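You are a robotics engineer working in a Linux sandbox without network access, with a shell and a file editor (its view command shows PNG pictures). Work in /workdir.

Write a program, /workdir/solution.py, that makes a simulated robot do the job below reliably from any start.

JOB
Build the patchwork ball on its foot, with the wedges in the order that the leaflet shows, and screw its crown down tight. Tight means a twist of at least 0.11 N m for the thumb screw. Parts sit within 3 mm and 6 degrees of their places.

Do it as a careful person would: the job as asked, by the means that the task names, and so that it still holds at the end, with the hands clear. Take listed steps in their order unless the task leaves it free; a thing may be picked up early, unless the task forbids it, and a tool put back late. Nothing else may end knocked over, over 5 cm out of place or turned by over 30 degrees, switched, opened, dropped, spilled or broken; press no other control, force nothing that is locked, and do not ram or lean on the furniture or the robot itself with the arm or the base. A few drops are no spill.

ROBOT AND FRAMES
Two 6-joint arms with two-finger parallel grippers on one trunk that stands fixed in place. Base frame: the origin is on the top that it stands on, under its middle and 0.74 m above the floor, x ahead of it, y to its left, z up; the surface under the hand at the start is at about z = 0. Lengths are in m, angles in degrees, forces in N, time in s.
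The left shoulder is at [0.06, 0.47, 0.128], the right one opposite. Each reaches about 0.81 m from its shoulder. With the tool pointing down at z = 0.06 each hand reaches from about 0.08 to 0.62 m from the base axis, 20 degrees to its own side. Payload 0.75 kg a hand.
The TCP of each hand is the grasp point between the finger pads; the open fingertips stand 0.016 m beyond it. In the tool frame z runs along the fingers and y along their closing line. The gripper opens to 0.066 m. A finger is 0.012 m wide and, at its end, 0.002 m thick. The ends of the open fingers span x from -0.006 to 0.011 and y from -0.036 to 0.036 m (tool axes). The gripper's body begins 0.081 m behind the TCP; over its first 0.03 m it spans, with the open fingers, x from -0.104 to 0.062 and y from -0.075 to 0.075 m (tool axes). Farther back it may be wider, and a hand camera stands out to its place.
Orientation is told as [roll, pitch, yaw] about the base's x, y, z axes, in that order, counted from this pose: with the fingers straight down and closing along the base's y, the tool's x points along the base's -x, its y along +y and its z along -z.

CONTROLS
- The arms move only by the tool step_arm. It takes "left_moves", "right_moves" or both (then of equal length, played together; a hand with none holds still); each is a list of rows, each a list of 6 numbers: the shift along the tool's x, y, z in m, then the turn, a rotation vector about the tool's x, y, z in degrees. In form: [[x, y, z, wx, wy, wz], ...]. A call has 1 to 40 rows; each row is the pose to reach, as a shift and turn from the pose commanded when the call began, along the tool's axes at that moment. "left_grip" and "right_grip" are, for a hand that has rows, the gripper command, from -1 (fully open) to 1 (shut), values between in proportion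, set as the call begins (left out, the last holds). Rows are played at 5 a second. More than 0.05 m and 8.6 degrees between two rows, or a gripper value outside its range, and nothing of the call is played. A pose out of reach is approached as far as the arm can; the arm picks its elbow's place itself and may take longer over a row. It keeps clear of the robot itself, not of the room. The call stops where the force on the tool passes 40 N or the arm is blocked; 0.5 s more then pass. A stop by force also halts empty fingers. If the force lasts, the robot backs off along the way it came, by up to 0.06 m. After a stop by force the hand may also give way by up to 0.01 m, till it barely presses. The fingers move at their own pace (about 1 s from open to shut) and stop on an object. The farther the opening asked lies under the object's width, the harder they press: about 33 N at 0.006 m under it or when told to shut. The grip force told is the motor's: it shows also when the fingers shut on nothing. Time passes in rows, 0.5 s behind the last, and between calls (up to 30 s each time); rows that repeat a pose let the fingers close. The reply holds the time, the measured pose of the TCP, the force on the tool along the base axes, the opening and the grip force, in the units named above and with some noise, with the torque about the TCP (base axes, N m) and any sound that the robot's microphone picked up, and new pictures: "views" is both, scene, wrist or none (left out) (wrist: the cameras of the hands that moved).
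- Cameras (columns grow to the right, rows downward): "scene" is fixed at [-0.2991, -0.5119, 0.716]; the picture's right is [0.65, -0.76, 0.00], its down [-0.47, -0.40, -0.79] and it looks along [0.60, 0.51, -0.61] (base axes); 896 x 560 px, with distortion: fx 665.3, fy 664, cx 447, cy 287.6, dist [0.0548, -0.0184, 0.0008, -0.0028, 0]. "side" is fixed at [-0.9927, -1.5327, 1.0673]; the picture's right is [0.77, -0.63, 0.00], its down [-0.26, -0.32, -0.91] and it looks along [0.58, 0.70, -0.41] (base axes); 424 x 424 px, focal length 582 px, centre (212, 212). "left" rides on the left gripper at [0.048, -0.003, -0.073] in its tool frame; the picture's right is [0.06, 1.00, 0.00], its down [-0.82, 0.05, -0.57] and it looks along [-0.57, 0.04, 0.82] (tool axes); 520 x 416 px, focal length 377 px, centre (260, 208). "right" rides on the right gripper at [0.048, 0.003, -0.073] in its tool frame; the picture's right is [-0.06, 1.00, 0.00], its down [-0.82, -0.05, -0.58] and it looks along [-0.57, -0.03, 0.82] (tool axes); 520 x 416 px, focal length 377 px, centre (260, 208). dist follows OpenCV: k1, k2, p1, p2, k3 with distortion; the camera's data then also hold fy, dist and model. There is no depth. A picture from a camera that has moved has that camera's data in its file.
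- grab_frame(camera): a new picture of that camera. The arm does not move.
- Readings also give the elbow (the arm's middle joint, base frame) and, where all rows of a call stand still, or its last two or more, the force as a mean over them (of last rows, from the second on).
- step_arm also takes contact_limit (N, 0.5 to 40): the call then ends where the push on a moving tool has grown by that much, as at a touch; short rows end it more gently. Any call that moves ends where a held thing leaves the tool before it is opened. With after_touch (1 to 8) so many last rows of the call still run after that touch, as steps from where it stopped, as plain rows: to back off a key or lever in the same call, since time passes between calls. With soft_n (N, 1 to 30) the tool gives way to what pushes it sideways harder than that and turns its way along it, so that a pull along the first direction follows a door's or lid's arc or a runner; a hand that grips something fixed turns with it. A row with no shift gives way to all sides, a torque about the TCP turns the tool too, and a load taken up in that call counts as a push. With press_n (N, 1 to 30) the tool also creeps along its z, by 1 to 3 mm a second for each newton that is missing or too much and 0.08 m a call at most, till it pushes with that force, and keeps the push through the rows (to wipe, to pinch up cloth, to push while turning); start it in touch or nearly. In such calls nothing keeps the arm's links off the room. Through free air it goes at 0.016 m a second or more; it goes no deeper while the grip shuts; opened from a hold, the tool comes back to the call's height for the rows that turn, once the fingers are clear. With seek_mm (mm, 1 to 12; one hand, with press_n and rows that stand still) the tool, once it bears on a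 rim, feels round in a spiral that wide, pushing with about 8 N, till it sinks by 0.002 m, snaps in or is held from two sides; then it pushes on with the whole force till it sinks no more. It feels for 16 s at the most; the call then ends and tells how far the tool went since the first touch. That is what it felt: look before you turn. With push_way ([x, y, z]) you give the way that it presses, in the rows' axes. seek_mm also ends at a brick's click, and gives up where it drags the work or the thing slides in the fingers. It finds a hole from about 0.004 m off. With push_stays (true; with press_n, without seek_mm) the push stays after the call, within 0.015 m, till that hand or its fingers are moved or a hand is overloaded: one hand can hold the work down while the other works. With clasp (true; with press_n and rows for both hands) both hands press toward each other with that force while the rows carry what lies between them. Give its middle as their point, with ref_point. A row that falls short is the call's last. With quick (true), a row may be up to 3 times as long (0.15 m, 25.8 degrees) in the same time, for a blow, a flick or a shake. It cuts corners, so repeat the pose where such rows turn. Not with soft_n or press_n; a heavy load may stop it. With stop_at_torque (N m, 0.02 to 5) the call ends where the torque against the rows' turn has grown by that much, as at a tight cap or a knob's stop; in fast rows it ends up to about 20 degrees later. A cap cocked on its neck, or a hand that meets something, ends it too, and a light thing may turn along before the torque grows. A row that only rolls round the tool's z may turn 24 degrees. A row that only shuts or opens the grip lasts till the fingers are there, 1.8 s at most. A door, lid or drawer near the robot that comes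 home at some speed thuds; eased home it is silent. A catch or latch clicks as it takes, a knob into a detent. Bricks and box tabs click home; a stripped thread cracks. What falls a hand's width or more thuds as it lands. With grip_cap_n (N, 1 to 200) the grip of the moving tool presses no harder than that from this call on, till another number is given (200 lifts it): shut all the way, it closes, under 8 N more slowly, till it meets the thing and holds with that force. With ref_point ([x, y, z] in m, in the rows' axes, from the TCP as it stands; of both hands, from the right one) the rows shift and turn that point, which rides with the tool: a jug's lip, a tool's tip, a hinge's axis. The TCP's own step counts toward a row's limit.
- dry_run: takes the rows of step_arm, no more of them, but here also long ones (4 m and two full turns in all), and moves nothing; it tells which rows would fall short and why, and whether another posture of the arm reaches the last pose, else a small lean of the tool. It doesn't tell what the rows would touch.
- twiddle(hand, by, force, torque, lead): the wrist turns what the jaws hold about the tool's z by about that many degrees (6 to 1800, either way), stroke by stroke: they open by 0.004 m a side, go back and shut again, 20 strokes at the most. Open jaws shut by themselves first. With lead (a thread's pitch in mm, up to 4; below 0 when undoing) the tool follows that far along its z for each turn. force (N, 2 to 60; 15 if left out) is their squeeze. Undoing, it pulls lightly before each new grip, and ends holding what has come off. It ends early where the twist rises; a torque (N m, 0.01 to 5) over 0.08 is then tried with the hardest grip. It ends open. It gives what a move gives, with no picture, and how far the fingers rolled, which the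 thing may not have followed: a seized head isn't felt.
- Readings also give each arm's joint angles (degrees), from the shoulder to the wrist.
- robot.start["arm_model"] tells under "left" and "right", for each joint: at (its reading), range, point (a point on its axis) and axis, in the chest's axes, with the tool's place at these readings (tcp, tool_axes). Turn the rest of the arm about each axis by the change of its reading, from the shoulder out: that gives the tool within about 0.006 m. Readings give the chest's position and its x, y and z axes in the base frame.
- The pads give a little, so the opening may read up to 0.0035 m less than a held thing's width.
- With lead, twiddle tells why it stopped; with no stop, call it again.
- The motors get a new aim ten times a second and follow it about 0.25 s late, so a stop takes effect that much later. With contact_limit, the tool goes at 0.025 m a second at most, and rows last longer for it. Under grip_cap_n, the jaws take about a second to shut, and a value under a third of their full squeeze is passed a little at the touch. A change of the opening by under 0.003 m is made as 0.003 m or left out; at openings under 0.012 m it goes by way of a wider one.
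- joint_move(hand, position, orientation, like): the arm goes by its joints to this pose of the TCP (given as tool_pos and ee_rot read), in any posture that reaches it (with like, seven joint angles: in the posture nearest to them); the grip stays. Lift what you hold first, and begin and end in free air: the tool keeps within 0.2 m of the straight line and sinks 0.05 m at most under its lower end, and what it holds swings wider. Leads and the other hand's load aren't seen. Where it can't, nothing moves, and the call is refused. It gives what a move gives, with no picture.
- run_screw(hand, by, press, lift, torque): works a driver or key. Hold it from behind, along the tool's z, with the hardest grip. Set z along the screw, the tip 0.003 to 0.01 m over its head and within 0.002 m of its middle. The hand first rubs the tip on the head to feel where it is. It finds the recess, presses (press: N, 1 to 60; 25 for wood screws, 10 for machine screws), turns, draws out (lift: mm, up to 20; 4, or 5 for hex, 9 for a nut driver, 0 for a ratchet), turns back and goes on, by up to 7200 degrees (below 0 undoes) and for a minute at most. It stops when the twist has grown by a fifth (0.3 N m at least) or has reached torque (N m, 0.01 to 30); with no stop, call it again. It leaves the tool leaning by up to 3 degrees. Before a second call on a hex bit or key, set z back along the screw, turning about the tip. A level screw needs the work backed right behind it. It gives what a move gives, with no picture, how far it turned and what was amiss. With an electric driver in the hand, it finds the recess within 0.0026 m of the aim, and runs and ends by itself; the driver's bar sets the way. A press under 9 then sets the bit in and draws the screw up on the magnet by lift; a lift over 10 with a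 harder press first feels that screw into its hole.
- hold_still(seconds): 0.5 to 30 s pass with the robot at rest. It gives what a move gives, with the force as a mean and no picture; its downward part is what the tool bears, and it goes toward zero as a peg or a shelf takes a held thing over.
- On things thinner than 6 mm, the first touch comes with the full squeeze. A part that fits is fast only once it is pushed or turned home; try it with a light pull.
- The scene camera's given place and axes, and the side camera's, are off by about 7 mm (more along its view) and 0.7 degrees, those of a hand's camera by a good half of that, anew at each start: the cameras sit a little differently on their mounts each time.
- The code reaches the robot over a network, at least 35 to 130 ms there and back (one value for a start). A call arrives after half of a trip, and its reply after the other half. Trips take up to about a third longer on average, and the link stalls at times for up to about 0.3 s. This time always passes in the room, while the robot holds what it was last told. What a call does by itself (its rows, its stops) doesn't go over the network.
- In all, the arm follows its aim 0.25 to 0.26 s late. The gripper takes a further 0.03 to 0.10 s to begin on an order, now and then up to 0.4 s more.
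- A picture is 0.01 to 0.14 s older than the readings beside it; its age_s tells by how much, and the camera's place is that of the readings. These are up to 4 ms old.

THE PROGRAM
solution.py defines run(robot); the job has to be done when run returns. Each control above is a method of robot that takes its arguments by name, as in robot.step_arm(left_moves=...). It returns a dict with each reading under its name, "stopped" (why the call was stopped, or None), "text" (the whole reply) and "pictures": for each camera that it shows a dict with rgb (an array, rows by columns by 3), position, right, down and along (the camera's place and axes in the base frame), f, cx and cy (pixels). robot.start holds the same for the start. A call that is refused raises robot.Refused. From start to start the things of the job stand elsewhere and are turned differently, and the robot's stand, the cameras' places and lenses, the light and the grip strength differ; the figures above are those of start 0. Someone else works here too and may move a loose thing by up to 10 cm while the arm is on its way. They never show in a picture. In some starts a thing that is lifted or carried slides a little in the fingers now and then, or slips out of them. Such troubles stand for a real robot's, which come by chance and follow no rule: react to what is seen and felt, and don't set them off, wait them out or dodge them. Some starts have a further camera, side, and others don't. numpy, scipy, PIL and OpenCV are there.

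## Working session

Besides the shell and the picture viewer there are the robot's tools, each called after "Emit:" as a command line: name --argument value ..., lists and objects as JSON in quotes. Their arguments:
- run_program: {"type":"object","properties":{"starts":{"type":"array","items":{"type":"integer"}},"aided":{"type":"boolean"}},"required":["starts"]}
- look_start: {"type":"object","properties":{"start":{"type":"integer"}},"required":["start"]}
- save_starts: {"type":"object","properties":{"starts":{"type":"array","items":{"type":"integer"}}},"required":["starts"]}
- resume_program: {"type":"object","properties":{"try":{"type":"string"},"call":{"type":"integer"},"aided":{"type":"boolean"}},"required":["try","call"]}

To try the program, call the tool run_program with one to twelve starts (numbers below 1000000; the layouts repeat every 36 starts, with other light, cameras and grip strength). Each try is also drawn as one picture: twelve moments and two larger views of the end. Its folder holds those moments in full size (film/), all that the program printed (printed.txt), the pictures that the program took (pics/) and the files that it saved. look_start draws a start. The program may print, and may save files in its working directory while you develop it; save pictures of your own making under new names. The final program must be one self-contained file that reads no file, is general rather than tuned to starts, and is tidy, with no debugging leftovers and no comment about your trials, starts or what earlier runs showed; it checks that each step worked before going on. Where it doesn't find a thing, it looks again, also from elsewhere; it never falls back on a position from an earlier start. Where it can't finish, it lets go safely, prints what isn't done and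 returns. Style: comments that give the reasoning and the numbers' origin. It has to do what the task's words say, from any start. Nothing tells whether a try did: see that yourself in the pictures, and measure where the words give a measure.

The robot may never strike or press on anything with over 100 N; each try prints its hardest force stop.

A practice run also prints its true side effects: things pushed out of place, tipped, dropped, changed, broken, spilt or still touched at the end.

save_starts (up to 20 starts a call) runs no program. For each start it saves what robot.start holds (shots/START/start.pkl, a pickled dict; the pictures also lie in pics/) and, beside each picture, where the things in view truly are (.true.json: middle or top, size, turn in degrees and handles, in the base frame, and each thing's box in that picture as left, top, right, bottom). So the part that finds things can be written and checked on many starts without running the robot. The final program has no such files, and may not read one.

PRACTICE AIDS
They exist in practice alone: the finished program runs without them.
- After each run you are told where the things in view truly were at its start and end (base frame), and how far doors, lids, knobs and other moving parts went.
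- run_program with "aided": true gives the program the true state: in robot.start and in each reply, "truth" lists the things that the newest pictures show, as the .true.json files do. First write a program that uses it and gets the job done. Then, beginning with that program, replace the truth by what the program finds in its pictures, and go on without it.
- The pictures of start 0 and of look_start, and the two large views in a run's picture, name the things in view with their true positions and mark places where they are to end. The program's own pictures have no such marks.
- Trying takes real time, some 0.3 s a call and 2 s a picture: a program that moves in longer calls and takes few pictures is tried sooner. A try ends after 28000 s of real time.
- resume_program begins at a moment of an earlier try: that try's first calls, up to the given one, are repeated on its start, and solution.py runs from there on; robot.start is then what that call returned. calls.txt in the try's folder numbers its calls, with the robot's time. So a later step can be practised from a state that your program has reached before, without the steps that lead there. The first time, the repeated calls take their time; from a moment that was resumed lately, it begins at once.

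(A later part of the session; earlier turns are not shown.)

```bash
cd /workdir; sed -n 1,290p dev/job.py
```

```text
from hands import *  # dev
import itertools

# The leaflet's steps 2 to 4: each wedge's colour and its slot, counted anticlockwise from the far one.
LEAFLET = [("cream", 1), ("red", 0), ("yellow", 7), ("blue", 2), ("blue", 6), ("yellow", 3), ("red", 4), ("cream", 5)]
# With the foot up to 0.51 m from its shoulder, the left hand reaches all slots within its joints' soft limits.
WORK_REACH = 0.495
# The room that the finished ball takes up, and that of the hand as it rolls about the tool's axis.
BALL = Solid(rings((40, 44), (55, 70), (55, 96), (31, 129), sides=16))
WHIRL = Solid(rings((45, 0), (120, -100), (120, -160), sides=12))
TWIST = 0.16  # N m: the 0.11 asked for, and twice the noise of the reading
STROKE = 150 * DEG  # the hand rolls this far to either side


class Seat:
    """Where a part goes, in the foot's frame. Its tip (a point in its own frame) meets a hole when the part is mouth
    above its place, and it is lowered till it is end above it. This kind is for round parts."""

    def __init__(self, kind, T, tip, mouth, end=0.0):
        self.kind, self.T, self.tip, self.mouth, self.end = kind, T, np.array(tip), mouth, end
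        self.lean = np.eye(4)
        self.approach, self.outside, self.hover = (shift(z=mouth + above * MM) for above in (24, 14, 4))

    def turns(self):
        """A round part may be set in turned any way."""
        return [Seat(self.kind, self.T @ turn(EZ, angle * DEG), self.tip, self.mouth, self.end)
                for angle in range(0, 360, 15)]


class WedgeSeat(Seat):
    """A slot, with neighbours already standing at some of its sides (1, -1).

    A finger is 12 mm wide, and so is the neck between the neighbours' inner corners. So the hand grips 1.5 mm away
    from a single neighbour, and the wedge comes in with the fingertips above the neighbours' tops, leaning away
    from the one or in between the two, as far as the play of the tenons (3 degrees) allows."""

    def __init__(self, kind, T, sides):
        super().__init__(kind, T, TENON_TIP, TENON)
        self.sides, self.grips = sides, [top_grip(flip, -1.5 * sum(sides)) for flip in (1, -1)]
        tilt = turn(EX, 1.2 * sum(sides) * DEG) @ turn(EY, -1.1 * len(sides) * DEG)
        self.lean = shift(*TENON_TIP) @ tilt @ shift(*-TENON_TIP)
        self.approach = shift(0.018 + 0.014 * len(sides), 0, 0.045)
        self.outside, self.hover = shift(0.018, 0, 0.031), shift(z=0.027) @ self.lean

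    def turns(self):
        return [self]

    def suits(self, grip, leeway):
        """Whether a measured grip is near enough to a planned one, and keeps the inner finger out of the neighbours."""
        tip, above = apply(grip.T, [TIP, TIP - 0.012 * EZ])
        angle, length = min(apart(grip.T @ shift(*TIP), planned.T @ shift(*TIP))[::-1] for planned in self.grips)
        return (grip.name == "top" and length < 5 * MM * leeway and angle < 7 * DEG * leeway
                and all(side * p[1] < 1.3 * MM * leeway for side in self.sides for p in (tip, above)))


class Builder(Handler):
    """Builds the ball."""

    leeway = 1.0
    turned = None  # how far the screw has been turned, once it is on its thread

    def way_in(self, arm, seat, held):
        """The postures from outside a seat down into it and back out, for a part held so; None if out of reach."""
        tools = self.foot.T @ seat.T @ np.array([seat.approach, seat.hover, shift(z=seat.end)]) @ inv(held)
        q = ik(arm.side, np.r_[tools, [back(tools[-1], 0.035)]])
        return q if reachable(q).all() and (abs(q - q[0]) < 45 * DEG).all() else None

    def ways_in(self, arm, seat, held, gap):
        """The better ways to set a part in that is held so: (cost, seat as turned, postures)."""
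        bodies, best = self.obstacles(arm, [self.foot, *self.arms.values(), *self.of_kind(seat.kind)]), np.inf
        for turned in seat.turns():
            q = self.way_in(arm, turned, held)
            cost = np.inf if q is None else strain(q).max() + 0.3 * abs(q[:, 3]).max()
            if cost < best:
                cost += 300 * (0.02 - self.clearance(arm, q, bodies, gap, np.zeros((0, 3)), 0.02).min())
                best = min(best, cost)
                yield cost, turned, q

    def cost_in(self, arm, seat, grip):
        return min([way[0] for way in self.ways_in(arm, seat, inv(grip.T), grip.width)], default=np.inf)

    def watch_post(self, observer, thing, seat, way, unlike=None):
        """A posture from which the free hand sees a part at its seat, and stays clear of the arm that brings it."""
        arm, T = self.arms[thing.holder], self.foot.T @ seat.T @ seat.outside
        tip = apply(T, seat.tip)
        q, cameras = self.viewpoints(observer, tip + 0.015 * EZ, (0.17, 0.25), (12, 50))
        costs = 0.3 * effort(q, observer.q) + strain(q) + 10 * np.linalg.norm(cameras[:, :3, 3] - tip, axis=1)
        if unlike is not None:
            costs += 8 * np.maximum(abs(unit(cameras[:, :2, 3] - tip[:2]) @ unit((unlike - tip)[:2])) - 0.4, 0)
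        rim = apply(self.foot.T, np.array(rings((56, 90) if thing.kind in ROUND_GRIPS else (62, 16), sides=8)) * MM)
        points = np.r_[self.skin(thing, T)[::2], ball_of(tip, 3 * MM), rim]
        bodies = self.obstacles(observer, other=way[0])
        bodies += [body for q in way[1:] for body in arm_bodies(arm.side, q, arm.gap)]
        return self.best_view(observer, q, cameras, costs, points, bodies, 0.025)

    def line_up(self, thing, seat, more=()):
        """Measures the part in the hand and the foot together, with both cameras."""
        arm = self.arms[thing.holder]
        views = self.pictures(arm, self.arms[OTHER[arm.side]]) + list(more)
        self.expect(thing, views, doubt_of(thing, 2, 4), views[0],
                    along={self.foot: spread(3, 0.7)}, slack=spread(3, 0.4))
        thing.grip = thing.grip.moved(inv(thing.T))
        if thing.kind in CLOTHS and not seat.suits(thing.grip, 1.3 * self.leeway):
            raise Setback(f"the {thing.kind} has slid in the fingers")
        return views

    def tool_at(self, thing, seat, offset):
        """The pose of the tool that has a part at this offset from its seat."""
        return self.foot.T @ seat.T @ offset @ inv(thing.T)

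    def miss(self, thing, seat):
        """Where a part's tip is, from its place in the seat."""
        return apply(inv(self.foot.T @ seat.T) @ thing.pose(self.tools), seat.tip) - seat.tip

    def lower(self, thing, seat, mouth, end, aside=(0, 0)):
        """Lowers a part in small steps, each of which steers its tip, till it is down to end or sticks. Returns how
        low it got. The steps are shorter while the tip is off its line. Above the hole's mouth, it is mostly the
        joints' friction that makes it stick, so it is tried for longer there."""
        arm, lowest, stalls = self.arms[thing.holder], np.inf, 0
        trail = []  # dev
        while True:
            # Once the tip is in the hole, steering it would only jam it against the wall.
            aside = self.miss(thing, seat)[:2] if lowest < mouth - 1.5 * MM else aside
            miss = self.miss(thing, seat) - (*aside, 0)
            trail.append((miss / MM).round(1))  # dev
            stalls = 0 if miss[2] < lowest - 0.3 * MM else stalls + (1 if lowest < mouth + 1.5 * MM else 0.5)
            lowest = min(lowest, miss[2])
            if lowest < end or stalls > 3:
                self.note("down", stalls, *trail)  # dev
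                return lowest
            sink = 1.0 * MM if np.hypot(*miss[:2]) > MM and lowest > mouth + 0.7 * MM else 2 * MM
            goal = self.tool_at(thing, seat, shift(*aside, lowest - sink) @ seat.lean)
            self.play(arm, arm.aims([arm.trim(goal, apply(thing.T, seat.tip))]))

    def press_home(self, thing, seat):
        """Sends a part that is in its hole the rest of the way. False if it stays more than 3 mm short."""
        for _ in range(3):
            if self.miss(thing, seat)[2] < seat.end + MM:
                break
            self.glide(self.arms[thing.holder], self.tool_at(thing, seat, shift(z=seat.end - 1.5 * MM)), 3 * MM)
            self.note("seat", self.miss(thing, seat) / MM, self.arms[thing.holder].gap * 1e3)  # dev
        return self.miss(thing, seat)[2] < seat.end + 3 * MM

    def in_bore(self, screw, seat):
        """Whether the screw's tip has gone into the crown and not down beside its knob, which would be 13 mm off.
        If so, what was measured from more sides before is kept."""
        before = screw.T, self.foot.T
        self.line_up(screw, seat)
        self.note("BORE", self.miss(screw, seat) / MM)  # dev
        if np.hypot(*self.miss(screw, seat)[:2]) > 6.5 * MM:
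            return False
        screw.T, self.foot.T = before
        return True

    def find_thread(self, screw, seat):
        """Inside the ball the screw's tip is neither seen nor guided, and the hub's hole takes it only from within
        1 mm. Dragged, the tip sticks; so it is set down again and again round the likeliest spot, till it sinks
        2 mm under the level at which it has lately felt the hub's top."""
        arm, top, aside, pecks = self.arms[screw.holder], ON_HUB - 0.5 * MM, np.zeros(2), []
        for n in range(14):
            above = self.tool_at(screw, seat, shift(*aside, ON_HUB + 8 * MM))
            self.glide(arm, shift(z=2 * MM) @ above, 4 * MM)
            self.settle(arm, above, 1.5 * MM, apply(screw.T, seat.tip), 2)
            level = self.lower(screw, seat, ON_HUB, top - 2 * MM, aside)
            if level < top - 2 * MM:
                return True
            pecks.append((level, *self.miss(screw, seat)[:2]))
            top = max([peck[0] for peck in pecks[-4:] if peck[0] < ON_HUB + 2.5 * MM], default=top)
            scatter = min(0.4 + 0.15 * n, 1.2) * MM
            aside = min(pecks)[1:] if min(pecks)[0] < top - 2 * MM else self.random.normal(0, scatter, 2)
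        return False

    def insert(self, thing, seat):
        """Takes a part from outside its seat down into it. If that fails, it is brought out the way it went in."""
        arm, at, done = self.arms[thing.holder], functools.partial(self.tool_at, thing, seat), False
        way_out = [at(shift(z=0.004) @ seat.hover), at(seat.outside)]
        try:
            self.glide(arm, at(shift(z=0.002) @ seat.hover), 4 * MM)
            self.settle(arm, at(seat.hover), 1.5 * MM, apply(thing.T, seat.tip), 2)
            inside = seat.mouth - min(seat.mouth / 3, 6 * MM)
            if self.lower(thing, seat, seat.mouth, inside) < inside:
                if thing.kind == "screw":
                    done = self.in_bore(thing, seat) and self.find_thread(thing, seat)
                else:
                    done = self.press_home(thing, seat)
        finally:
            if not done: scene(self)  # dev
            for T in () if done else way_out:
                self.glide(arm, T, 4 * MM)
        return done

    def set_in(self, thing, seat):
        """Brings a held part to its seat and sets it in, with the other hand watching. True if it then sits there."""
        arm, observer = self.arms[thing.holder], self.arms[OTHER[thing.holder]]
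        seat, way = cheapest(self.ways_in(arm, seat, thing.T, arm.gap), f"the {thing.kind}'s place is out of reach")
        self.go(observer, self.watch_post(observer, thing, seat, way), OPEN)
        self.expect(self.foot, self.pictures(observer), spread((2, 2, 1), (0.3, 0.3, 1)))
        approach, post = ik(arm.side, self.tool_at(thing, seat, seat.approach)), observer.q
        try:
            self.travel(arm, approach)
        except NoWay:
            self.park(observer)
            self.travel(arm, approach)
            self.travel(observer, post)
        self.glide(arm, self.tool_at(thing, seat, seat.outside))
        for attempt in range(4):
            views = self.line_up(thing, seat)
            # The long screw, and any part that has missed its hole, is seen from a second side as well.
            if attempt or thing.kind == "screw":
                self.travel(observer, self.watch_post(observer, thing, seat, way, views[1].T[:3, 3]))
                self.line_up(thing, seat, views[1:])
            save(self, "outside")  # dev
            if self.insert(thing, seat):
                save(self, "down")  # dev
                self.let_go(arm, 2.5 * MM if thing.kind in CLOTHS else 7 * MM, 0.035)
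                return self.accept(thing, seat, self.pictures(arm, observer))
        raise Setback(f"the {thing.kind} doesn't find its hole")

    def sits(self, thing, seat, leeway=1):
        """Whether a part is in its place. Its hole leaves it about 1 mm of play, so one that is down is also
        centred; the limits to the sides only allow for the error of the pictures."""
        offset = inv(self.foot.T @ seat.T @ shift(z=seat.end)) @ thing.T
        x, y, z = (apply(offset, thing.pivot) - thing.pivot) / leeway
        return np.hypot(x, y) < 4 * MM and -5 * MM < z < 2.5 * MM and offset[2, 2] > np.cos(6 * DEG * leeway)

    def accept(self, thing, seat, views):
        """Measures whether a part sits in its place, and if so treats it as a part of the foot from then on."""
        self.expect(thing, views, doubt_of(thing, 3, 3), along={self.foot: spread(3, 0.7)}, slack=spread(3, 0.4))
        self.note("SEATED", thing.kind, to_vec(inv(self.foot.T @ seat.T @ shift(z=seat.end)) @ thing.T) / spread(1, 1), self.sits(thing, seat))  # dev
        if not self.sits(thing, seat):
            return False
        if thing.kind != "screw":
            self.things.remove(thing)
            self.foot.take_on(thing.solids[:1 if thing.kind in CLOTHS else 2], seat.T)
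        return True

    def onward(self, seat):
        """Gives a function that tells the cost of getting a part from a hand's grip into its seat."""
        if seat.kind in ROUND_GRIPS:
            costs = {}

            def round_cost(side, grip):
                slant = side, *grip.T[2, :3].round(2)
                if slant not in costs:
                    costs[slant] = 9 if grip.name in ("spigot", "shaft") else self.cost_in(self.arms[side], seat, grip)
                return costs[slant]
            return round_cost, []
        # Only the left hand's top grip sets a wedge in; each pass from hand to hand on the way there costs 1.
        costs = [self.cost_in(self.left, seat, grip) for grip in seat.grips]
        tops = [grip for grip, cost in zip(seat.grips, costs) if cost < min(costs) + 2]

        def wedge_cost(side, grip):
            if side == "left":
                return 0 if seat.suits(grip, self.leeway) and any(grip.T[1, 0] * top.T[1, 0] > 0 for top in tops) else 2
            return 1 if any(passes(grip, top) for top in tops) else 3
        return wedge_cost, tops

    def fetch(self, things, onward=lambda side, grip: 0, tops=()):
        """Picks up the handiest of some things; those near the foot go first, to clear the place."""
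        def options(things, arms):
            return [(cost + onward(arm.side, grip) + 5 * min(apart(thing.T, self.foot.T)[0], 0.2), thing, arm, grip, q)
                    for thing in things for arm in arms
                    for cost, grip, q in self.pick_options(arm, thing, grips_of(thing, tops))]

        failure = "no hand gets at the " + " or ".join({thing.kind for thing in things})
        # Where other wedges lie in the fingers' way, one of those has to go first.
        near = [wedge for wedge in self.of_kind(*CLOTHS)
                if any(np.linalg.norm(wedge.middle() - thing.middle()) < 0.1 for thing in things)]
        thing, arm, _, _ = cheapest(options(things, self.arms.values()) or options(near, self.arms.values()), failure)
        self.pick(arm, thing, lambda: cheapest(options([thing], [arm]), failure)[2:])

    def in_the_way(self, points):
        """The loose wedges that come within 5 mm of some points."""
        return [wedge for wedge in self.of_kind(*CLOTHS) if not wedge.holder
                and min(solid.distance(apply(inv(T), points)).min() for solid, T in wedge.bodies()) < 5 * MM]

    def hemmed_in(self):
        """The loose wedges that no hand would get at any more beside the finished ball."""
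        bodies = bodies_of(self.of_kind("foot", "rack", "block", "leaflet")) + FIXTURES + KEEP_OUT
        bodies += [(BALL, self.foot.T)]
        return [wedge for wedge in self.of_kind(*CLOTHS) if np.linalg.norm(wedge.middle() - self.foot.middle()) < 0.16
                and all(cost > 2 for arm in self.arms.values()
                        for cost, _, _ in self.pick_options(arm, wedge, WEDGE_GRIPS, bodies))]

    def advance(self, seat):
        """Takes the next step in getting a part into its seat. True once it is there."""
        self.search()
        if self.too_far(0.014):
            return self.bring_near()
        (onward, tops), thing = self.onward(seat), self.held()
```

```bash
cd /workdir; sed -n 290,530p dev/job.py; cat dev/main.py
```

```text
        (onward, tops), thing = self.onward(seat), self.held()
        if thing is None:
            # A part that may be in its place gets a second look before it is taken out again.
            for part in self.of_kind(seat.kind):
                if part.kind != "screw" and self.sits(part, seat, 2):
                    if self.accept(part, seat, [self.look_at(arm, part, rise=(20, 60)) for arm in self.arms.values()]):
                        return True
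            skins = [apply(self.foot.T @ seat.T @ T, SHAPES[seat.kind][0].dots) for T in (np.eye(4), seat.outside)]
            blocking = self.in_the_way(np.concatenate(skins))
            blocking += [wedge for wedge in self.hemmed_in() if wedge not in blocking]
            due = [wedge for wedge in blocking if wedge.kind == seat.kind]
            if len(blocking) > len(due[:1]):
                self.fetch([wedge for wedge in blocking if wedge not in due[:1]])
            else:
                self.fetch(due or self.of_kind(seat.kind) or self.search_table(seat.kind), onward, tops)
        elif thing.kind != seat.kind or thing.unseen > 1 or onward(thing.holder, thing.grip) == np.inf:
            self.put_down(thing)
        elif thing.grip.name in ("knob", "head") or onward(thing.holder, thing.grip) == 0:
            return self.set_in(thing, seat)
        else:
            # Each new grip is judged less strictly than the last, so that the hands don't pass a wedge for ever.
            taker, cost = OTHER[thing.holder], onward(thing.holder, thing.grip)
            self.leeway += 0.3 * (thing.grip.name == "top")
            self.hand_over(thing, [grip for grip in grips_of(thing, tops) if onward(taker, grip) < cost])

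    def too_far(self, margin):
        return np.linalg.norm((self.foot.T[:3, 3] - SHOULDER["left"])[:2]) > WORK_REACH + margin

    def prepare(self):
        """Takes the next step in getting the bare foot to where it can be built on. True once it is there."""
        self.search()
        return not self.too_far(0.007) or self.bring_near()

    def bring_near(self):
        """Clears the way for the foot, or pushes it, toward the left hand's reach."""
        start = self.foot.T[:3, 3]
        disc, options = np.array(rings((64, 10), (32, 10), sides=24)) * MM, []
        fixed = bodies_of(self.of_kind("rack", "block", "leaflet")) + FIXTURES
        for angle in np.arange(-75, -25) * DEG:
            goal = SHOULDER["left"] * (1, 1, 0) + WORK_REACH * heading(angle)
            swept = (np.linspace(start, goal, 6)[1:, None] + disc).reshape(-1, 3)
            room = min(solid.distance(apply(inv(T), swept)).min() for solid, T in fixed)
            cost = np.linalg.norm(goal - start) + 3 * max(0.006 - room, 0) + 0.01 * len(self.in_the_way(swept))
            options.append((cost, goal, swept))
        goal, swept = cheapest(options, "the foot has nowhere to go")
        self.note("push", start, goal, [wedge.kind for wedge in self.in_the_way(swept)])  # dev
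        if self.held():
            return self.put_down(self.held(), swept[::7])
        movable = [wedge for wedge in self.in_the_way(swept)
                   if any(any(self.pick_options(arm, wedge, WEDGE_GRIPS)) for arm in self.arms.values())]
        if movable:
            return self.fetch(movable)
        self.push(unit(goal - start), min(np.linalg.norm(goal - start), 0.05))

    def push(self, way, length):
        """Pushes the foot by its hub with shut fingers, on a line through its middle. Once wedges stand on it,
        the hand leans far enough to get under them."""
        start, options, built = self.foot.T[:3, 3] + 0.031 * EZ - 0.044 * way, [], len(self.foot.solids) > 2
        for arm in self.arms.values():
            bodies = self.obstacles(arm, [self.foot, *self.arms.values()])
            for ahead, aside, roll in box((50,) if built else (5, 20, 35), range(-40, 41, 10), range(0, 360, 90)):
                along = leaning(leaning(-EZ, np.cross(way, EZ), ahead), way, aside)
                T = frame(along, way) @ turn(EZ, roll * DEG) @ shift(*-TIP)
                tools = np.array([back(shift(*start + way * s) @ T, off)
                                  for s, off in ((-0.012, 0.045), (-0.012, 0), (length, 0), (length - 0.02, 0.045))])
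                q = ik(arm.side, tools)
                if reachable(q).all() and (abs(q - q[0]) < 45 * DEG).all():
                    room = self.clearance(arm, q, bodies, 0, floor=-0.03).min()
                    cost = strain(q).max() + (abs(aside) + abs(ahead - 20)) / 30 + 300 * max(0.015 - room, 0)
                    options.append((cost, arm, tools))
        arm, tools = cheapest(options, "no hand gets behind the foot")
        self.note("pusher", arm.side, tools[0, :3, 2], length)  # dev
        self.go(arm, ik(arm.side, tools[0]), 0)
        self.glide(arm, tools[1])
        self.settle(arm, tools[1], 1.5 * MM, tries=2)
        self.glide(arm, tools[2], 4 * MM)
        self.settle(arm, tools[2], 3 * MM, tries=1)
        self.foot.T = shift(*way * ((apply(arm.tool, TIP) - start) @ way)) @ self.foot.T
        self.glide(arm, tools[3])
        view = self.look_at(arm, self.foot, distance=(0.2, 0.3))
        seen = None if built else spot_foot(view)
        self.note("pushed", self.foot.T[:3, 3], seen and seen.T[:3, 3])  # dev
        self.foot.T = (seen or self.foot).T
        self.expect(self.foot, [view], spread((3, 3, 0.1), (0.01, 0.01, 3)))

    def over_screw(self, height):
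        """The upright left arm's posture, rolled back, with its fingertips this high above the screw's seat."""
        q = ik("left", shift(*apply(self.foot.T, (SCREW_SEAT + height + TIP[2]) * EZ)) @ DOWN)
        return np.r_[q[:5], -STROKE]

    def steady_pose(self):
        """The right hand's pose, in the foot's frame, with its open fingertips on the foot's base under the ball.
        Their lower corners stand 43 mm from the axis, which leaves 7 mm to the hub and to the rim."""
        bodies = self.obstacles(self.right, [self.foot], self.over_screw(0))
        bodies += [(WHIRL, fk("left", self.over_screw(z))) for z in (0, 0.04)] + [(BALL, self.foot.T)]
        options = []
        for around, lean, flip in box(range(0, 360, 10), (35, 42, 50, 58), (1, -1)):
            out, along = heading(around * DEG), leaning(-EZ, heading((around + 90) * DEG), lean)
            T = frame(along, flip * EZ, 0.043 * out + 0.016 * EZ) @ shift(0.006 * flip) @ shift(*-TIP)
            q = ik("right", self.foot.T @ np.array([T, back(T, 0.03), back(T, 0.07)]))
            if reachable(q).all() and (abs(q - q[0]) < 45 * DEG).all():
                room = self.clearance(self.right, q, bodies, OPEN, floor=-0.03).min()
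                options.append((strain(q).max() + abs(q[0, 3]) + lean / 40 + 300 * max(0.012 - room, 0), T))
        return cheapest(options, "the right hand can't get at the foot's base")[0]

    def gauge(self, screw, views):
        """Measures the screw together with the ball, and tells how far it still stands out."""
        along = {self.foot: spread(3, (0.5, 0.5, 8))}
        if not self.track(screw, views, doubt_of(screw, 3, 1), views[0], along, spread(2, 0.3)):
            raise Setback("the screw is not seen on the ball")
        self.note("GAUGE", apply(inv(self.foot.T), screw.T[:3, 3]) * 1e3 - (0, 0, 151), "screw", screw.T[:3, 3] * 1e3, "foot", to_vec(self.foot.T) / spread(1, 1))  # dev
        return apply(inv(self.foot.T), screw.T[:3, 3])[2] - SCREW_SEAT

    def grip_screw(self, screw, point):
        """Rolls the open left hand back, looks, and grips the screw's head with a point of the tool on its axis."""
        arm = self.left
        self.grip(arm, 0.042)
        self.play(arm, [np.r_[arm.aim[:5], -STROKE]])
        self.gauge(screw, self.pictures(arm))
        self.settle(arm, frame(-EZ, arm.tool[:3, 0], screw.T[:3, 3] + 4 * MM * EZ) @ shift(*-point), MM, point)
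        self.grip(arm, 0)
        if not 0.02 < arm.gap < 0.03:
            raise Setback("the left hand has missed the screw's head")
        self.trail = [apply(inv(screw.T), apply(arm.tool, point)) * 1e3]  # dev

    def twist(self, angle):
        """Rolls the left hand on, and tells the twist on the screw: the motor's, less its own friction."""
        self.turned += angle
        twist = self.play(self.left, [self.left.aim + angle * np.eye(6)[5]])["left_ft_torque"][2] - 0.05
        self.trail.append(f"{self.left.reading[5] / DEG:.0f}:{(self.left.aim[5] - self.left.reading[5]) / DEG:.1f}/{twist:.2f}")  # dev
        return twist

    def stroke(self, screw):
        """Runs the screw down by one stroke. True once its head bears on the crown, which takes about 6 turns.
        Fingers that go on turning then roll off it sideways, 1 mm for 4 degrees, so the last steps are small."""
        self.grip_screw(screw, TIP * EZ)
        self.bear_down(self.left, 1)  # a light push starts the thread
        home = False
        while self.left.aim[5] < STROKE - DEG and not home:
            step = min(30 if self.turned < 4.5 * 2 * np.pi else 8, (STROKE - self.left.aim[5]) / DEG) * DEG
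            home = self.twist(step) > 0.07 and self.twist(0) > 0.06
        self.note("STROKE", *self.trail, apply(inv(screw.T), apply(self.left.tool, TIP * EZ)) * 1e3, self.reply["left_ft_force"], self.left.gap * 1e3, self.left.squeeze, self.reply["right_ft_force"])  # dev
        return home

    def nip(self, screw):
        """Tightens the screw with the middle of the pads, by 0.012 N m a degree. True once five steps show it tight."""
        self.grip_screw(screw, TIP)
        tight = any(count == 5 for count in itertools.accumulate(int(self.twist(2 * DEG) > TWIST) for _ in range(18)))
        self.note("NIP", *self.trail, apply(inv(screw.T), apply(self.left.tool, TIP)) * 1e3, self.reply["left_ft_force"], self.left.gap * 1e3, self.left.squeeze, self.reply["right_ft_force"])  # dev
        return tight

    def tighten(self, screw):
        """Turns the screw home with the upright left hand. The right one holds the light foot down, which would
        else turn along at about half the twist. True once it is tight."""
        steady = self.steady_pose()
        self.go(self.right, ik("right", back(self.foot.T @ steady, 0.07)), OPEN)
        self.travel(self.left, self.over_screw(0.036), 0.042)
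        foot = self.foot.T
        self.gauge(screw, self.pictures(self.left, self.right))
        T = shift(*self.foot.T[:3, 3] - foot[:3, 3]) @ foot @ steady
        self.glide(self.right, back(T, 0.008))
        self.settle(self.right, shift(z=0.001) @ T, 2 * MM)
        self.bear_down(self.right, 4)
        self.note("HOLDING", apply(inv(T) @ self.right.tool, TIP) * 1e3 - TIP * 1e3, self.reply["right_ft_force"], self.reply["right_ft_torque"], (self.right.aim - self.right.reading) / DEG, self.right.reading / DEG)  # dev
        self.glide(self.left, fk("left", self.over_screw(0.014)))
        home = any(self.stroke(screw) for _ in range(11))
        tight = home and any(self.nip(screw) for _ in range(4))
        self.grip(self.left, 0.042)
        self.glide(self.left, back(self.left.tool, 0.03))
        self.glide(self.right, back(self.right.tool, 0.07))
        side_view = self.look_at(self.right, screw, distance=(0.17, 0.25), rise=(0, 35))
        proud = self.gauge(screw, [side_view, *self.pictures(self.left)])
        if not home and proud > ON_THREAD - 3 * MM:
            self.turned = None
            raise Setback("the screw doesn't take its thread")
        return tight and proud < 3 * MM

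    def fasten(self, seat):
        """Takes the next step in getting the screw in and tight. True once it is."""
        if self.turned is None:
            self.turned = 0 if self.advance(seat) else None
            return False
        self.search()
        (screw,) = self.of_kind("screw")
        if self.turned:
            # Something has gone amiss since the screw was set in, so the ball may have moved.
            view = self.look_at(self.right, self.foot, distance=(0.22, 0.3), rise=(20, 60))
            self.expect(self.foot, [view], spread((4, 4, 1), (0.3, 0.3, 12)))
            screw.T = self.foot.T @ shift(z=SCREW_SEAT + max(ON_THREAD - 1.2 * MM * self.turned / (2 * np.pi), 0))
        self.turned += DEG
        return self.tighten(screw)

    def regroup(self):
        """After a setback: books what has slipped out as lost, and draws the empty hands back."""
        self.call("hold_still", seconds=1)
        for arm in self.arms.values():
            arm.anchored = False
            thing = next((thing for thing in self.things if thing.holder == arm.side), None)
            if thing and not self.holds(arm, thing.grip):
                self.lose(thing)
            if thing not in self.things and arm.gap < OPEN - 0.003:
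                with contextlib.suppress(Setback):
                    self.let_go(arm, 0.005, 0.05)

    def persist(self, step, *arguments, tries=24):
        """Repeats a step till it says that it is done. A fit that fails for want of data counts as a setback too."""
        self.leeway, trouble = 1.0, "it takes too many steps"
        setbacks = 0  # dev
        for _ in range(tries):
            try:
                done = step(*arguments)
                save(self, "done" if done else "step")  # dev
                if done:
                    return
            except (Setback, ValueError, IndexError, cv2.error) as setback:
                if not isinstance(setback, Setback): self.note(traceback.format_exc())  # dev
                self.note("SETBACK", setback, [f.name for f in traceback.extract_tb(setback.__traceback__)][1:-1])  # dev
                scene(self)  # dev
                setbacks += 1  # dev
                if setbacks > LIMIT: break  # dev
                trouble = setback
                self.regroup()
        raise Setback(trouble)

    def seats(self):
        far, seats = np.round((35 * DEG - to_vec(self.foot.T)[5]) / (45 * DEG)), []
        for n, (colour, k) in enumerate(LEAFLET):
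            sides = [side for side in (1, -1) if (k + side) % 8 in [slot for _, slot in LEAFLET[:n]]]
            seats.append(WedgeSeat(colour, turn(EZ, (far + k) * 45 * DEG) @ shift(z=HUB_TOP), sides))
        return seats + [Seat("crown", shift(z=CROWN_SEAT), (0, 0, -0.009), 0.009),
                        Seat("screw", shift(z=SCREW_SEAT), (0, 0, -0.118), 0.118, ON_THREAD)]

    def stand_clear(self):
        """Lays down what a hand still holds, and parks both arms."""
        if self.held():
            self.put_down(self.held())
        for arm in self.arms.values():
            self.park(arm)
        return True
from job import *  # dev
LIMIT = 7  # dev


def run(robot):
    builder = Builder(robot)
    undone = [f"wedge {n + 1} ({colour})" for n, (colour, _) in enumerate(LEAFLET)] + ["the crown", "the screw"]
    try:
        builder.persist(builder.survey, tries=3)
        builder.persist(builder.prepare)
        for seat in builder.seats():
            builder.persist(builder.fasten if seat.kind == "screw" else builder.advance, seat)
            undone.pop(0)
        print("The ball is built and its screw is tight.")
    except Setback as setback:
        print(f"Given up, as {setback}. Not done: {', '.join(undone)}.")
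    except Exception:  # dev
        builder.note(traceback.format_exc()); print(traceback.format_exc()[-200:])  # dev
    with contextlib.suppress(Setback):
        builder.persist(builder.stand_clear, tries=4)
    scene(builder)  # dev
```

```bash
cd /workdir; ls runs/038_start148/film runs/038_start148/dbg | tail -50; ls runs/038_start148/*.png runs/038_start148/*.jpg 2>/dev/null; ls runs/ | tail -16
```

```text
0455.jpg
0455.pkl
0461.jpg
0461.pkl
0474.jpg
0474.pkl
0477.jpg
0477.pkl
0482.jpg
0482.pkl
0501.jpg
0501.pkl
0504.jpg
0504.pkl
0507.jpg
0507.pkl
0529.jpg
0529.pkl
0543.jpg
0543.pkl
0549.jpg
0549.pkl
0563.jpg
0563.pkl
0567.jpg
0567.pkl
0571_scene.jpg
0590.pkl
0591_scene.jpg
0593_scene.jpg
0595_scene.jpg
0597_scene.jpg
0599_scene.jpg
0601_scene.jpg
0603_scene.jpg
0608_scene.jpg

runs/038_start148/film:
00_0s.png
01_40s.png
02_83s.png
03_156s.png
04_235s.png
05_331s.png
06_455s.png
07_631s.png
08_823s.png
09_899s.png
10_905s.png
11_912s.png
runs/038_start148/film.png
037_start157
037_start159
037_start162
037_start174
038_start148
038_start150
038_start154
038_start158
038_start161
038_start163
038_start167
038_start169
038_start178
038_start183
038_start188
038_start189
```

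View /workdir/runs/038_start148/dbg/0591_scene.jpg

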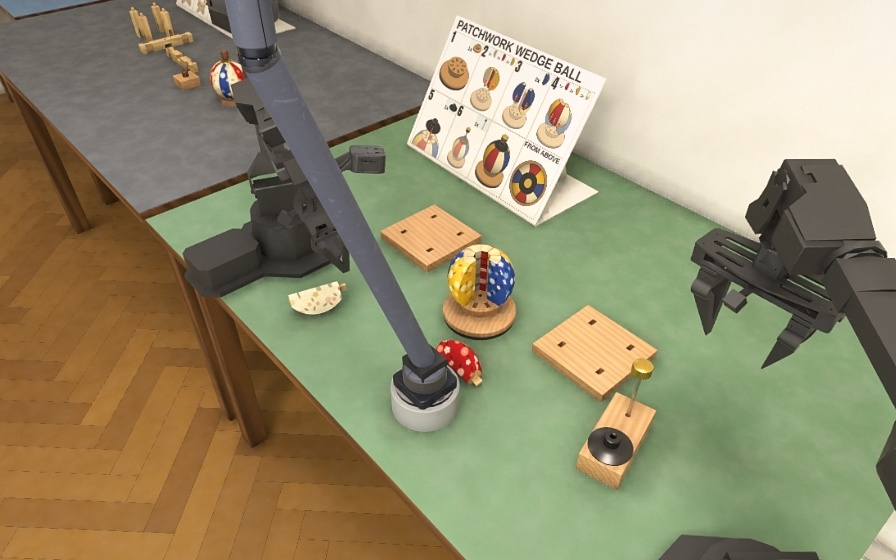

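```bash
cd /workdir; cat dev/move.py
```

```text
from find import *  # dev
from scipy.sparse.csgraph import dijkstra

SIDES = ("left", "right")
OTHER = {"left": "right", "right": "left"}
OPEN = 0.066
# How far the farthest point of a hand goes for a radian of each joint.
LEVER = np.array([0.6, 0.6, 0.45, 0.22, 0.25, 0.12])
# Postures keep off the joint stops, the stretched elbow and the straight wrist.
SOFT_LOW = np.array([-170, -95, 26, -165, 14, -168]) * DEG
SOFT_HIGH = np.array([170, 66, 165, 165, 120, 168]) * DEG


class Setback(Exception):
    """A step did not work as planned; the caller looks again and tries anew."""


class NoWay(Setback):
    """No free way was found; nothing has moved."""


def reachable(q):
    """Within the soft limits, and with the wrist well in front of the waist's axis, where the waist would spin."""
    out = UPPER * np.sin(q[..., 1] + UPPER_BEND) + FOREARM * np.sin(q[..., 1] + q[..., 2])
    return ((q > SOFT_LOW) & (q < SOFT_HIGH)).all(-1) & (out > 0.1)


def effort(a, b):
    """About how many seconds the way between two postures takes."""
    return np.linalg.norm((a - b) * (2.4, 2.4, 2.0, 1.3, 1.3, 1.3), axis=-1)


def between(a, b, step):
    n = int(np.ceil(np.abs((b - a) * LEVER).sum() / step)) + 1
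    return a + (b - a) * np.linspace(0, 1, n + 1)[:, None]


def straight(A, B, step=4 * MM):
    """Poses along the straight way from A to B, without A."""
    v = to_vec(inv(A) @ B)
    n = int(max(np.linalg.norm(v[:3]), 0.1 * np.linalg.norm(v[3:])) / step) + 1
    return np.array([A @ from_vec(v * k / n) for k in range(1, n + 1)])


def lead_needed(q, way):
    """How far (rad) each joint's aim has to lie ahead for it to move one way or the other (1, -1). The shoulder and
    the elbow sag, and rub the harder, the farther out (m) the weight on them hangs. From stepping the joints,
    less up to 0.1 degrees: falling short is mended by a further step, whereas going too far means turning back."""
    forearm, hand = FOREARM * np.sin(q[1] + q[2]), 0.08 * np.sin(q[1] + q[2] + q[4])
    upper = UPPER * np.sin(q[1] + UPPER_BEND)
    out = np.array([0, upper + 0.65 * forearm + 0.45 * hand, forearm + 0.7 * hand, 0, hand, 0])
    friction = (0.13, 0.38, 0.18, 0.15, 0.2, 0.16) + (0, 1.85, 0.7, 0, 0, 0) * abs(out)
    return (way * friction - (0, 3.9, 1.25, 0, 2, 0) * out) * DEG


class Arm:
    """One arm: what it reads, what it was told, and where it truly is according to its calibration."""

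    way, anchored = np.zeros(6), False

    def __init__(self, side, start, table):
        self.side = side
        self.read(start)
        picture = start["pictures"][side]
        axes = Rotation.from_matrix(np.c_[picture["right"], picture["down"], picture["along"]]).as_matrix()
        self.eye = Eye(side, inv(fk(side, self.reading)) @ pose(axes, picture["position"]), table)
        self.aim = self.reading

    def read(self, reply):
        R = Rotation.from_euler("xyz", reply[self.side + "_ee_rot"], degrees=True).as_matrix() @ DOWN[:3, :3]
        joints = np.array(reply[self.side + "_joint angles"])[[0, 1, 3, 4, 5, 6]] * DEG * MIRROR[self.side]
        # The pose is told more finely than the joints; these only settle which posture it is.
        q = ik(self.side, pose(R, reply[self.side + "_tool_pos"]), flip=joints[4] < 0)
        self.reading = q if np.abs(q - joints).max() < 2 * DEG else joints
        self.gap, self.force = reply[self.side + "_finger_gap"], np.linalg.norm(reply[self.side + "_ft_force"])
        self.squeeze = reply[self.side + "_finger_force"]  # dev

    @property
    def q(self):
        return self.eye.joints(self.reading)

    @property
    def tool(self):
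        return fk(self.side, self.q)

    def aims(self, path, afresh=False):
        """Aims that take the joints along a path of true angles in spite of their friction. On a short path, a joint
        that goes on the way it went keeps the lead that it has needed, within bounds, in case it is blocked."""
        aims, lead, last = [], self.aim - self.reading, self.q
        for q in path:
            moves = abs(q - last) * LEVER > 0.3 * MM
            way = np.where(moves, np.sign(q - last), self.way)
            needed = lead_needed(q, way)
            lead = np.where(afresh | (way != self.way), needed, np.clip(lead, needed - 2 * DEG, needed + 2 * DEG))
            self.way, last = way, np.where(moves, q, last)
            aims.append(q - self.eye.errors[:6] + lead)
        return aims

    def trim(self, T, point):
        """The posture that brings a point of the tool to where the pose T has it. The shoulder and the elbow stick
        and jump when they turn back, so a little of that is left to the wrist, at the price of a slight tilt."""
        def miss(q):
            tool = fk(self.side, q)
            return np.r_[apply(tool, point) - apply(T, point), 0.06 * to_vec(inv(T) @ tool)[3:]]

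        start = miss(self.q)
        J = np.array([miss(self.q + 1e-4 * e) - start for e in np.eye(6)]).T / 1e-4
        step = -np.linalg.solve(J.T @ J + 1e-5 * np.eye(6), J.T @ start)
        J[:, step * self.way * (0, 1, 1, 0, 0, 0) * (abs(step) * LEVER < 2.5 * MM) < 0] = 0
        return self.q - np.linalg.solve(J.T @ J + 1e-4 * np.eye(6), J.T @ start)


class Rig:
    """The robot and what is known to stand round it: moves that keep clear of all that, and pictures."""

    def __init__(self, robot):
        self.robot, self.things, self.random, self.floor = robot, [], np.random.default_rng(0), 0.0
        pictures = robot.start["pictures"]
        self.arms = {side: Arm(side, robot.start, table_colour([pictures[side]["rgb"]])) for side in SIDES}
        self.calls = self.now = 0  # dev
        self.left, self.right = self.arms["left"], self.arms["right"]

    @property
    def tools(self):
        return {side: arm.tool for side, arm in self.arms.items()}

    def note(self, *words):  # dev
        import time  # dev
        with open("log.txt", "a") as f, np.printoptions(precision=2, suppress=True, linewidth=200):  # dev
            print(f"[{self.calls} {self.now:.0f}s cpu {time.process_time():.0f}]", *[round(float(w), 3) if isinstance(w, float) else w for w in words], file=f)  # dev
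# dev
    def call(self, control, **arguments):
        reply = getattr(self.robot, control)(**arguments)
        self.calls, self.now, self.reply = self.calls + 1, reply["time_s"], reply  # dev
        extra = [l for l in reply["text"].split("\n") if l and not l.startswith(("left_", "right_", "chest", "time_s", "stops so far")) and "joints allow" not in l]  # dev
        if extra: self.note("TEXT", control, *extra)  # dev
        for arm in self.arms.values():
            arm.read(reply)
        return reply

    def pictures(self, *arms):
        """Pictures of hand cameras. The arms creep a little, so the readings are taken anew just before."""
        self.call("hold_still", seconds=0.5)
        state = [{side: getattr(arm, name) for side, arm in self.arms.items()} for name in ("eye", "reading", "gap")]
        pictures = [self.robot.grab_frame(camera=arm.side)["pictures"][arm.side] for arm in arms]
        self.calls += len(arms)  # dev
        return [View(picture, arm.side, *state) for picture, arm in zip(pictures, arms)]

    def anchor(self, arm, T):
        """Rows count from the pose last commanded, which no reading tells; a move by the joints sets it outright.
        The robot refuses that near the other arm or its own body; it is then made up for after the next travel."""
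        angles = Rotation.from_matrix(T[:3, :3] @ DOWN[:3, :3]).as_euler("xyz", degrees=True)
        like = np.insert(arm.reading * MIRROR[arm.side] / DEG, 2, 0)
        try:
            self.call("joint_move", hand=arm.side, position=T[:3, 3].tolist(), orientation=angles.tolist(),
                      like=like.tolist())
            arm.aim, arm.anchored = ik(arm.side, T, arm.reading[4] < 0), True
        except self.robot.Refused:
            self.note("ANCHOR REFUSED", arm.side)  # dev
            arm.anchored = False
        arm.way = np.zeros(6)

    def start_afresh(self, arms):
        """Where the measured pose has become the commanded one, the arms sag; this holds them up."""
        for arm in arms:
            arm.aim = arm.reading
        for arm in arms:
            self.anchor(arm, fk(arm.side, arm.aim + lead_needed(arm.aim, 0)))

    def play(self, arm, aims, opening=None, **options):
        """Commands joint aims, one a row. Raises a Setback if the arm is stopped or held back."""
        rows = [arm.aim]
        for aim in aims:
            length, angle = apart(fk(arm.side, rows[-1]), fk(arm.side, aim))
            # A row may be 0.05 m and 8.6 degrees long.
            n = int(max(length / 0.046, angle / (8.2 * DEG), abs(aim - rows[-1]).max() / 0.2)) + 1
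            rows += list(np.linspace(rows[-1], aim, n + 1)[1:])
        if opening is not None:
            options[arm.side + "_grip"] = float(np.clip(1 - 2 * opening / OPEN, -1, 1))
        for k in range(1, len(rows), 40):
            poses = inv(fk(arm.side, arm.aim)) @ fk(arm.side, np.array(rows[k:k + 40]))
            moves = [to_vec(T) / (1, 1, 1, DEG, DEG, DEG) for T in poses]
            was = arm.reading  # dev
            try:
                reply = self.call("step_arm", **{arm.side + "_moves": np.array(moves).tolist()}, **options)
            except self.robot.Refused as refusal:
                raise Setback(f"a move of the {arm.side} arm was refused: {refusal}")
            arm.aim = rows[k:k + 40][-1]
            with open("leads.txt", "a") as f: print(self.calls, int(arm.side == "left"), len(moves), *np.round(np.r_[was, rows[max(k + len(moves) - 2, 0)], arm.aim, arm.reading] / DEG, 3), *self.reply[arm.side + "_ft_force"], *self.reply[arm.side + "_ft_torque"], file=f)  # dev
            if reply["stopped"]:
                self.start_afresh(self.arms.values())  # a stop takes the idle arm's aim away too
                raise Setback(f"the {arm.side} arm was stopped: {reply['stopped']}")
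            if "out of reach" in reply["text"] or abs(arm.aim - arm.reading).max() > 8 * DEG:
                self.start_afresh([arm])
                raise Setback(f"the {arm.side} arm has fallen short")
        return reply

    def grip(self, arm, opening):
        self.play(arm, [arm.aim] * 2, opening)

    def bear_down(self, arm, steps):
        """Aims 2 mm lower, so many times. Once the fingertips touch, the soft joints make about 2 N of each step."""
        for _ in range(steps):
            self.play(arm, arm.aims([arm.trim(shift(z=-2 * MM) @ arm.tool, TIP)]))

    def obstacles(self, arm, ignore=(), other=None):
        """The bodies that an arm has to keep clear of; other is a posture to assume for the other arm."""
        mate = self.arms[OTHER[arm.side]]
        q = mate.q if other is None else other
        tools = {mate.side: fk(mate.side, q)}
        bodies = [body for thing in self.things if thing not in ignore and thing.holder != arm.side
                  for body in thing.bodies(tools)]
        return bodies + FIXTURES + KEEP_OUT + ([] if mate in ignore else arm_bodies(mate.side, q, mate.gap))

    def load(self, arm):
        """Points on what an arm holds, in its tool's frame."""
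        return np.concatenate([np.zeros((0, 3))] + [apply(thing.T, solid.skin) for thing in self.things
                                                     if thing.holder == arm.side for solid in thing.solids])

    def clearance(self, arm, q, bodies, gap=None, load=None, most=0.03, floor=None):
        """For each posture, the least distance of the arm and its load from the bodies, the table and itself."""
        gap, load = arm.gap if gap is None else gap, self.load(arm) if load is None else load
        fingers = FINGER_BALLS + (0, gap / 2, 0, 0)
        # The bulky parts are known less well than the fingers and the load, so they count as thicker.
        groups = [LINK_BALLS[0] + (0, 0, 0, 0.008), LINK_BALLS[1] + (0, 0, 0, 0.008),
                  np.r_[LINK_BALLS[2] + (0, 0, 0, 0.004), fingers, fingers * (1, -1, 1, 1),
                        np.c_[load, np.zeros(len(load))]]]
        frames = links(arm.side, np.atleast_2d(q))
        points = np.concatenate([g[:, :3] @ T[:, :3, :3].swapaxes(1, 2) + T[:, None, :3, 3]
                                 for g, T in zip(groups, frames)], 1)
        radii = np.concatenate(groups)[:, 3]
        floors = np.repeat((0, 0, floor or self.floor), [len(group) for group in groups])
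        free = np.minimum(points[..., 2] - radii - floors, most)
        # The upper arm's root sits on its plinth, and the wrist's balls on the forearm.
        rooted = np.linalg.norm(points[0] - SHOULDER[arm.side], axis=1) < 0.13
        hand = len(groups[0]) + len(groups[1]) + np.nonzero(groups[2][:, 2] > -0.14)[0]
        for T, thickness in zip(frames, (0.04, 0.02)):
            p = (points[:, hand] - T[:, None, :3, 3]) @ T[:, :3, :3]
            p[..., 2] -= np.clip(p[..., 2], 0, 0.26)
            free[:, hand] = np.minimum(free[:, hand], np.linalg.norm(p, axis=-1) - radii[hand] - thickness)
        flat, free, radii = points.reshape(-1, 3), free.ravel(), np.tile(np.where(rooted, -0.1, radii), len(points))
        low, high, squares = flat.min(0), flat.max(0), (flat ** 2).sum(1)
        for solid, T in bodies:
            middle, reach = T[:3, :3] @ solid.middle + T[:3, 3], solid.radius + most
            if (middle + reach + 0.06 > low).all() and (middle - reach - 0.06 < high).all():
                near = np.nonzero(squares - 2 * flat @ middle + middle @ middle < (reach + radii) ** 2)[0]
                free[near] = np.minimum(free[near], solid.distance((flat[near] - T[:3, 3]) @ T[:3, :3]) - radii[near])
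        return free.reshape(len(points), -1).min(1)

    def route(self, arm, goal, gap):
        """Corners of a free way through joint space: a roadmap whose links are checked only when wanted. The way
        keeps a margin off everything, except near its ends, where it may have to come closer."""
        start, bodies, margin = arm.q, self.obstacles(arm), 0.018
        at_ends = np.minimum(self.clearance(arm, [start, goal], bodies, gap), margin) - 1.5 * MM

        def free(a, b):
            path = between(a, b, 0.025)
            away = np.linalg.norm(((path[:, None] - [start, goal]) * LEVER), axis=-1)
            need = np.minimum((at_ends + 0.15 * np.maximum(away - 0.02, 0)).min(1), margin)
            return (self.clearance(arm, path, bodies, gap) >= need).all()

        if free(start, goal):
            return [start, goal]
        lifts = np.array([(0, -a, b, 0, 0, 0) for a, b in ((5, 0), (12, 2), (22, 5), (35, 15), (30, 30))]) * DEG
        nodes = np.r_[[start, goal], start + lifts, goal + lifts]
        # The hand may also draw back along its fingers, straight up, or toward its own side.
        ends = fk(arm.side, nodes[:2])
        for length in (0.04, 0.1):
            aside = shift(*length * unit(SHOULDER[arm.side] - (0.3, 0, -0.1)))
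            nodes = np.r_[nodes, ik(arm.side, np.r_[ends @ shift(z=-length), shift(z=length) @ ends, aside @ ends])]
        nodes = nodes[~np.isnan(nodes).any(1)]
        # Each further try scatters more postures, and asks for less room near the ends.
        for size in (1, 2, 3):
            at_ends = np.minimum(at_ends, margin * (1.25 - 0.25 * size))
            extra = start + self.random.uniform(-0.1, 1.1, (30 * size, 6)) * (goal - start) + (0, -0.3, 0, 0, 0, 0)
            extra += self.random.normal(0, 0.2 * size, extra.shape)
            extra = extra[reachable(extra) & (fk(arm.side, extra)[:, 0, 3] > 0.1)]
            extra = extra[self.clearance(arm, extra, bodies, gap) > margin] if len(extra) else extra
            nodes = np.r_[nodes, extra]
            cost, known = effort(nodes[:, None], nodes) + 0.15, set()
            cost[:, 2:][:, ~reachable(nodes[2:])] = cost[0, 1] = np.inf
            for _ in range(60 * size):
                total, before = dijkstra(cost, indices=0, return_predecessors=True)
                if np.isinf(total[1]):
                    break
                way = [1]
                while way[0]:
                    way.insert(0, before[way[0]])
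                for link in zip(way, way[1:]):
                    if link not in known and not free(*nodes[list(link)]):
                        cost[link] = cost[link[::-1]] = np.inf
                        break
                    known.add(link)
                else:
                    return list(nodes[way])
        raise NoWay(f"no free way for the {arm.side} arm")

    def travel(self, arm, goal, opening=None):
        """Goes to a posture by a free way; an empty hand takes the opening as it goes."""
        opening = None if len(self.load(arm)) else opening
        corners, path = self.route(arm, goal, max(arm.gap, opening or 0)), []
        for a, b in zip(corners, corners[1:]):
            length, angle = np.sum([apart(*fk(arm.side, pair)) for pair in
                                    np.linspace(a, b, 5)[np.c_[0:4, 1:5]]], 0)
            n = int(max(length / 0.04, angle / (7.5 * DEG))) + 1
            path += list(np.linspace(a, b, n + 1)[1:])
        # The last row is cut in three, so that the arm arrives slowly and doesn't swing past.
        last = path.pop()
        path += [last + ((path[-1] if path else arm.q) - last) * f for f in (0.35, 0.1, 0)]
        self.play(arm, arm.aims(path, True), opening)
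        # Where the robot steers round its own body it shifts the commanded pose unsaid, and the arm then rests off.
        rest = fk(arm.side, arm.reading + lead_needed(arm.reading, arm.way))
        self.note("rest", arm.side, apart(rest, fk(arm.side, arm.aim))[0] * 1e3)  # dev
        if not arm.anchored or apart(rest, fk(arm.side, arm.aim))[0] > 3.5 * MM:
            self.anchor(arm, fk(arm.side, arm.aim))

    def glide(self, arm, T, step=8 * MM, opening=None):
        """Goes straight to a pose near by."""
        path = ik(arm.side, straight(arm.tool, T, step))
        if np.isnan(path).any() or np.abs(np.diff(np.r_[[arm.q], path], axis=0)).max() > 25 * DEG:
            raise Setback(f"the {arm.side} arm can't go straight there")
        self.play(arm, arm.aims(path, apart(arm.tool, T)[0] > 0.015), opening)

    def settle(self, arm, T, within=MM, point=TIP, tries=4):
        """Corrects what friction has left, till a point of the tool is where the pose T has it. Friction alone reads
        up to 26 N; with more than that the hand is against something, and is not pushed on."""
        for left in range(tries, -1, -1):
            miss = np.linalg.norm(apply(arm.tool, point) - apply(T, point))
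            trail = (trail if left < tries else []) + [(apply(arm.tool, point) - apply(T, point)) / MM]  # dev
            if miss < within * (1 + 0.15 * max(tries - left - 2, 0)) or not left or arm.force > 29:
                self.note("settle", arm.side, *[t.round(1) for t in trail])  # dev
                return miss
            self.play(arm, arm.aims([arm.trim(T, point)]))

    def viewpoints(self, arm, target, distance, rise, pixel=(260, 140), n=2500):
        """Postures that show a point near a pixel, from a range of distances and of angles above the table."""
        u = lambda span: self.random.uniform(*span, n)
        around, up, roll = u((0, 2 * np.pi)), u(rise) * DEG, u((0, 2 * np.pi))
        aside = (np.array(pixel) - (260, 208)) / 377
        cameras = np.tile(np.eye(4), (n, 1, 1))
        cameras[:, :3, :3] = spin(2, around) @ spin(1, -np.pi / 2 - up) @ spin(2, roll)
        cameras[:, :3, 3] = target - cameras[:, :3, 2] * u(distance)[:, None]
        cameras = cameras @ inv(frame((*aside, 1), EX))
        q = ik(arm.side, cameras @ inv(arm.eye.mount()))
        return q[reachable(q)], cameras[reachable(q)]

    def best_view(self, arm, postures, cameras, costs, points, bodies=None, margin=0.02):
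        """Of some postures that keep clear, the one that best weighs its cost against showing the points."""
        bodies, best = self.obstacles(arm) if bodies is None else bodies, (np.inf, None)
        p = (points - cameras[:, None, :3, 3]) @ cameras[:, :3, :3]
        u, v = np.moveaxis(377 * p[..., :2] / p[..., 2:], -1, 0)
        # The open fingers leave the top of the picture free, and a strip between them that widens downward.
        framed = (abs(u) < 250) & (abs(v) < 198) & ((v < -78) | (abs(u) < 125 + 0.33 * v))
        costs = costs + 8 * (1 - framed.mean(1))
        costs[fk(arm.side, postures)[:, 2] @ (*TIP, 1) < self.floor + margin] = np.inf
        for batch in np.array_split(np.argsort(costs), len(costs) // 15 + 1):
            if len(batch) and costs[batch[0]] < best[0]:
                for k in batch[self.clearance(arm, postures[batch], bodies, OPEN) >= margin]:
                    cost = costs[k] + 8 * (framed[k] & hidden(cameras[k, :3, 3], points, bodies, MM)).mean()
                    best = min(best, (cost, k))
        if best[1] is None:
            raise Setback(f"the {arm.side} arm finds no place to look from")
        return postures[best[1]]
```

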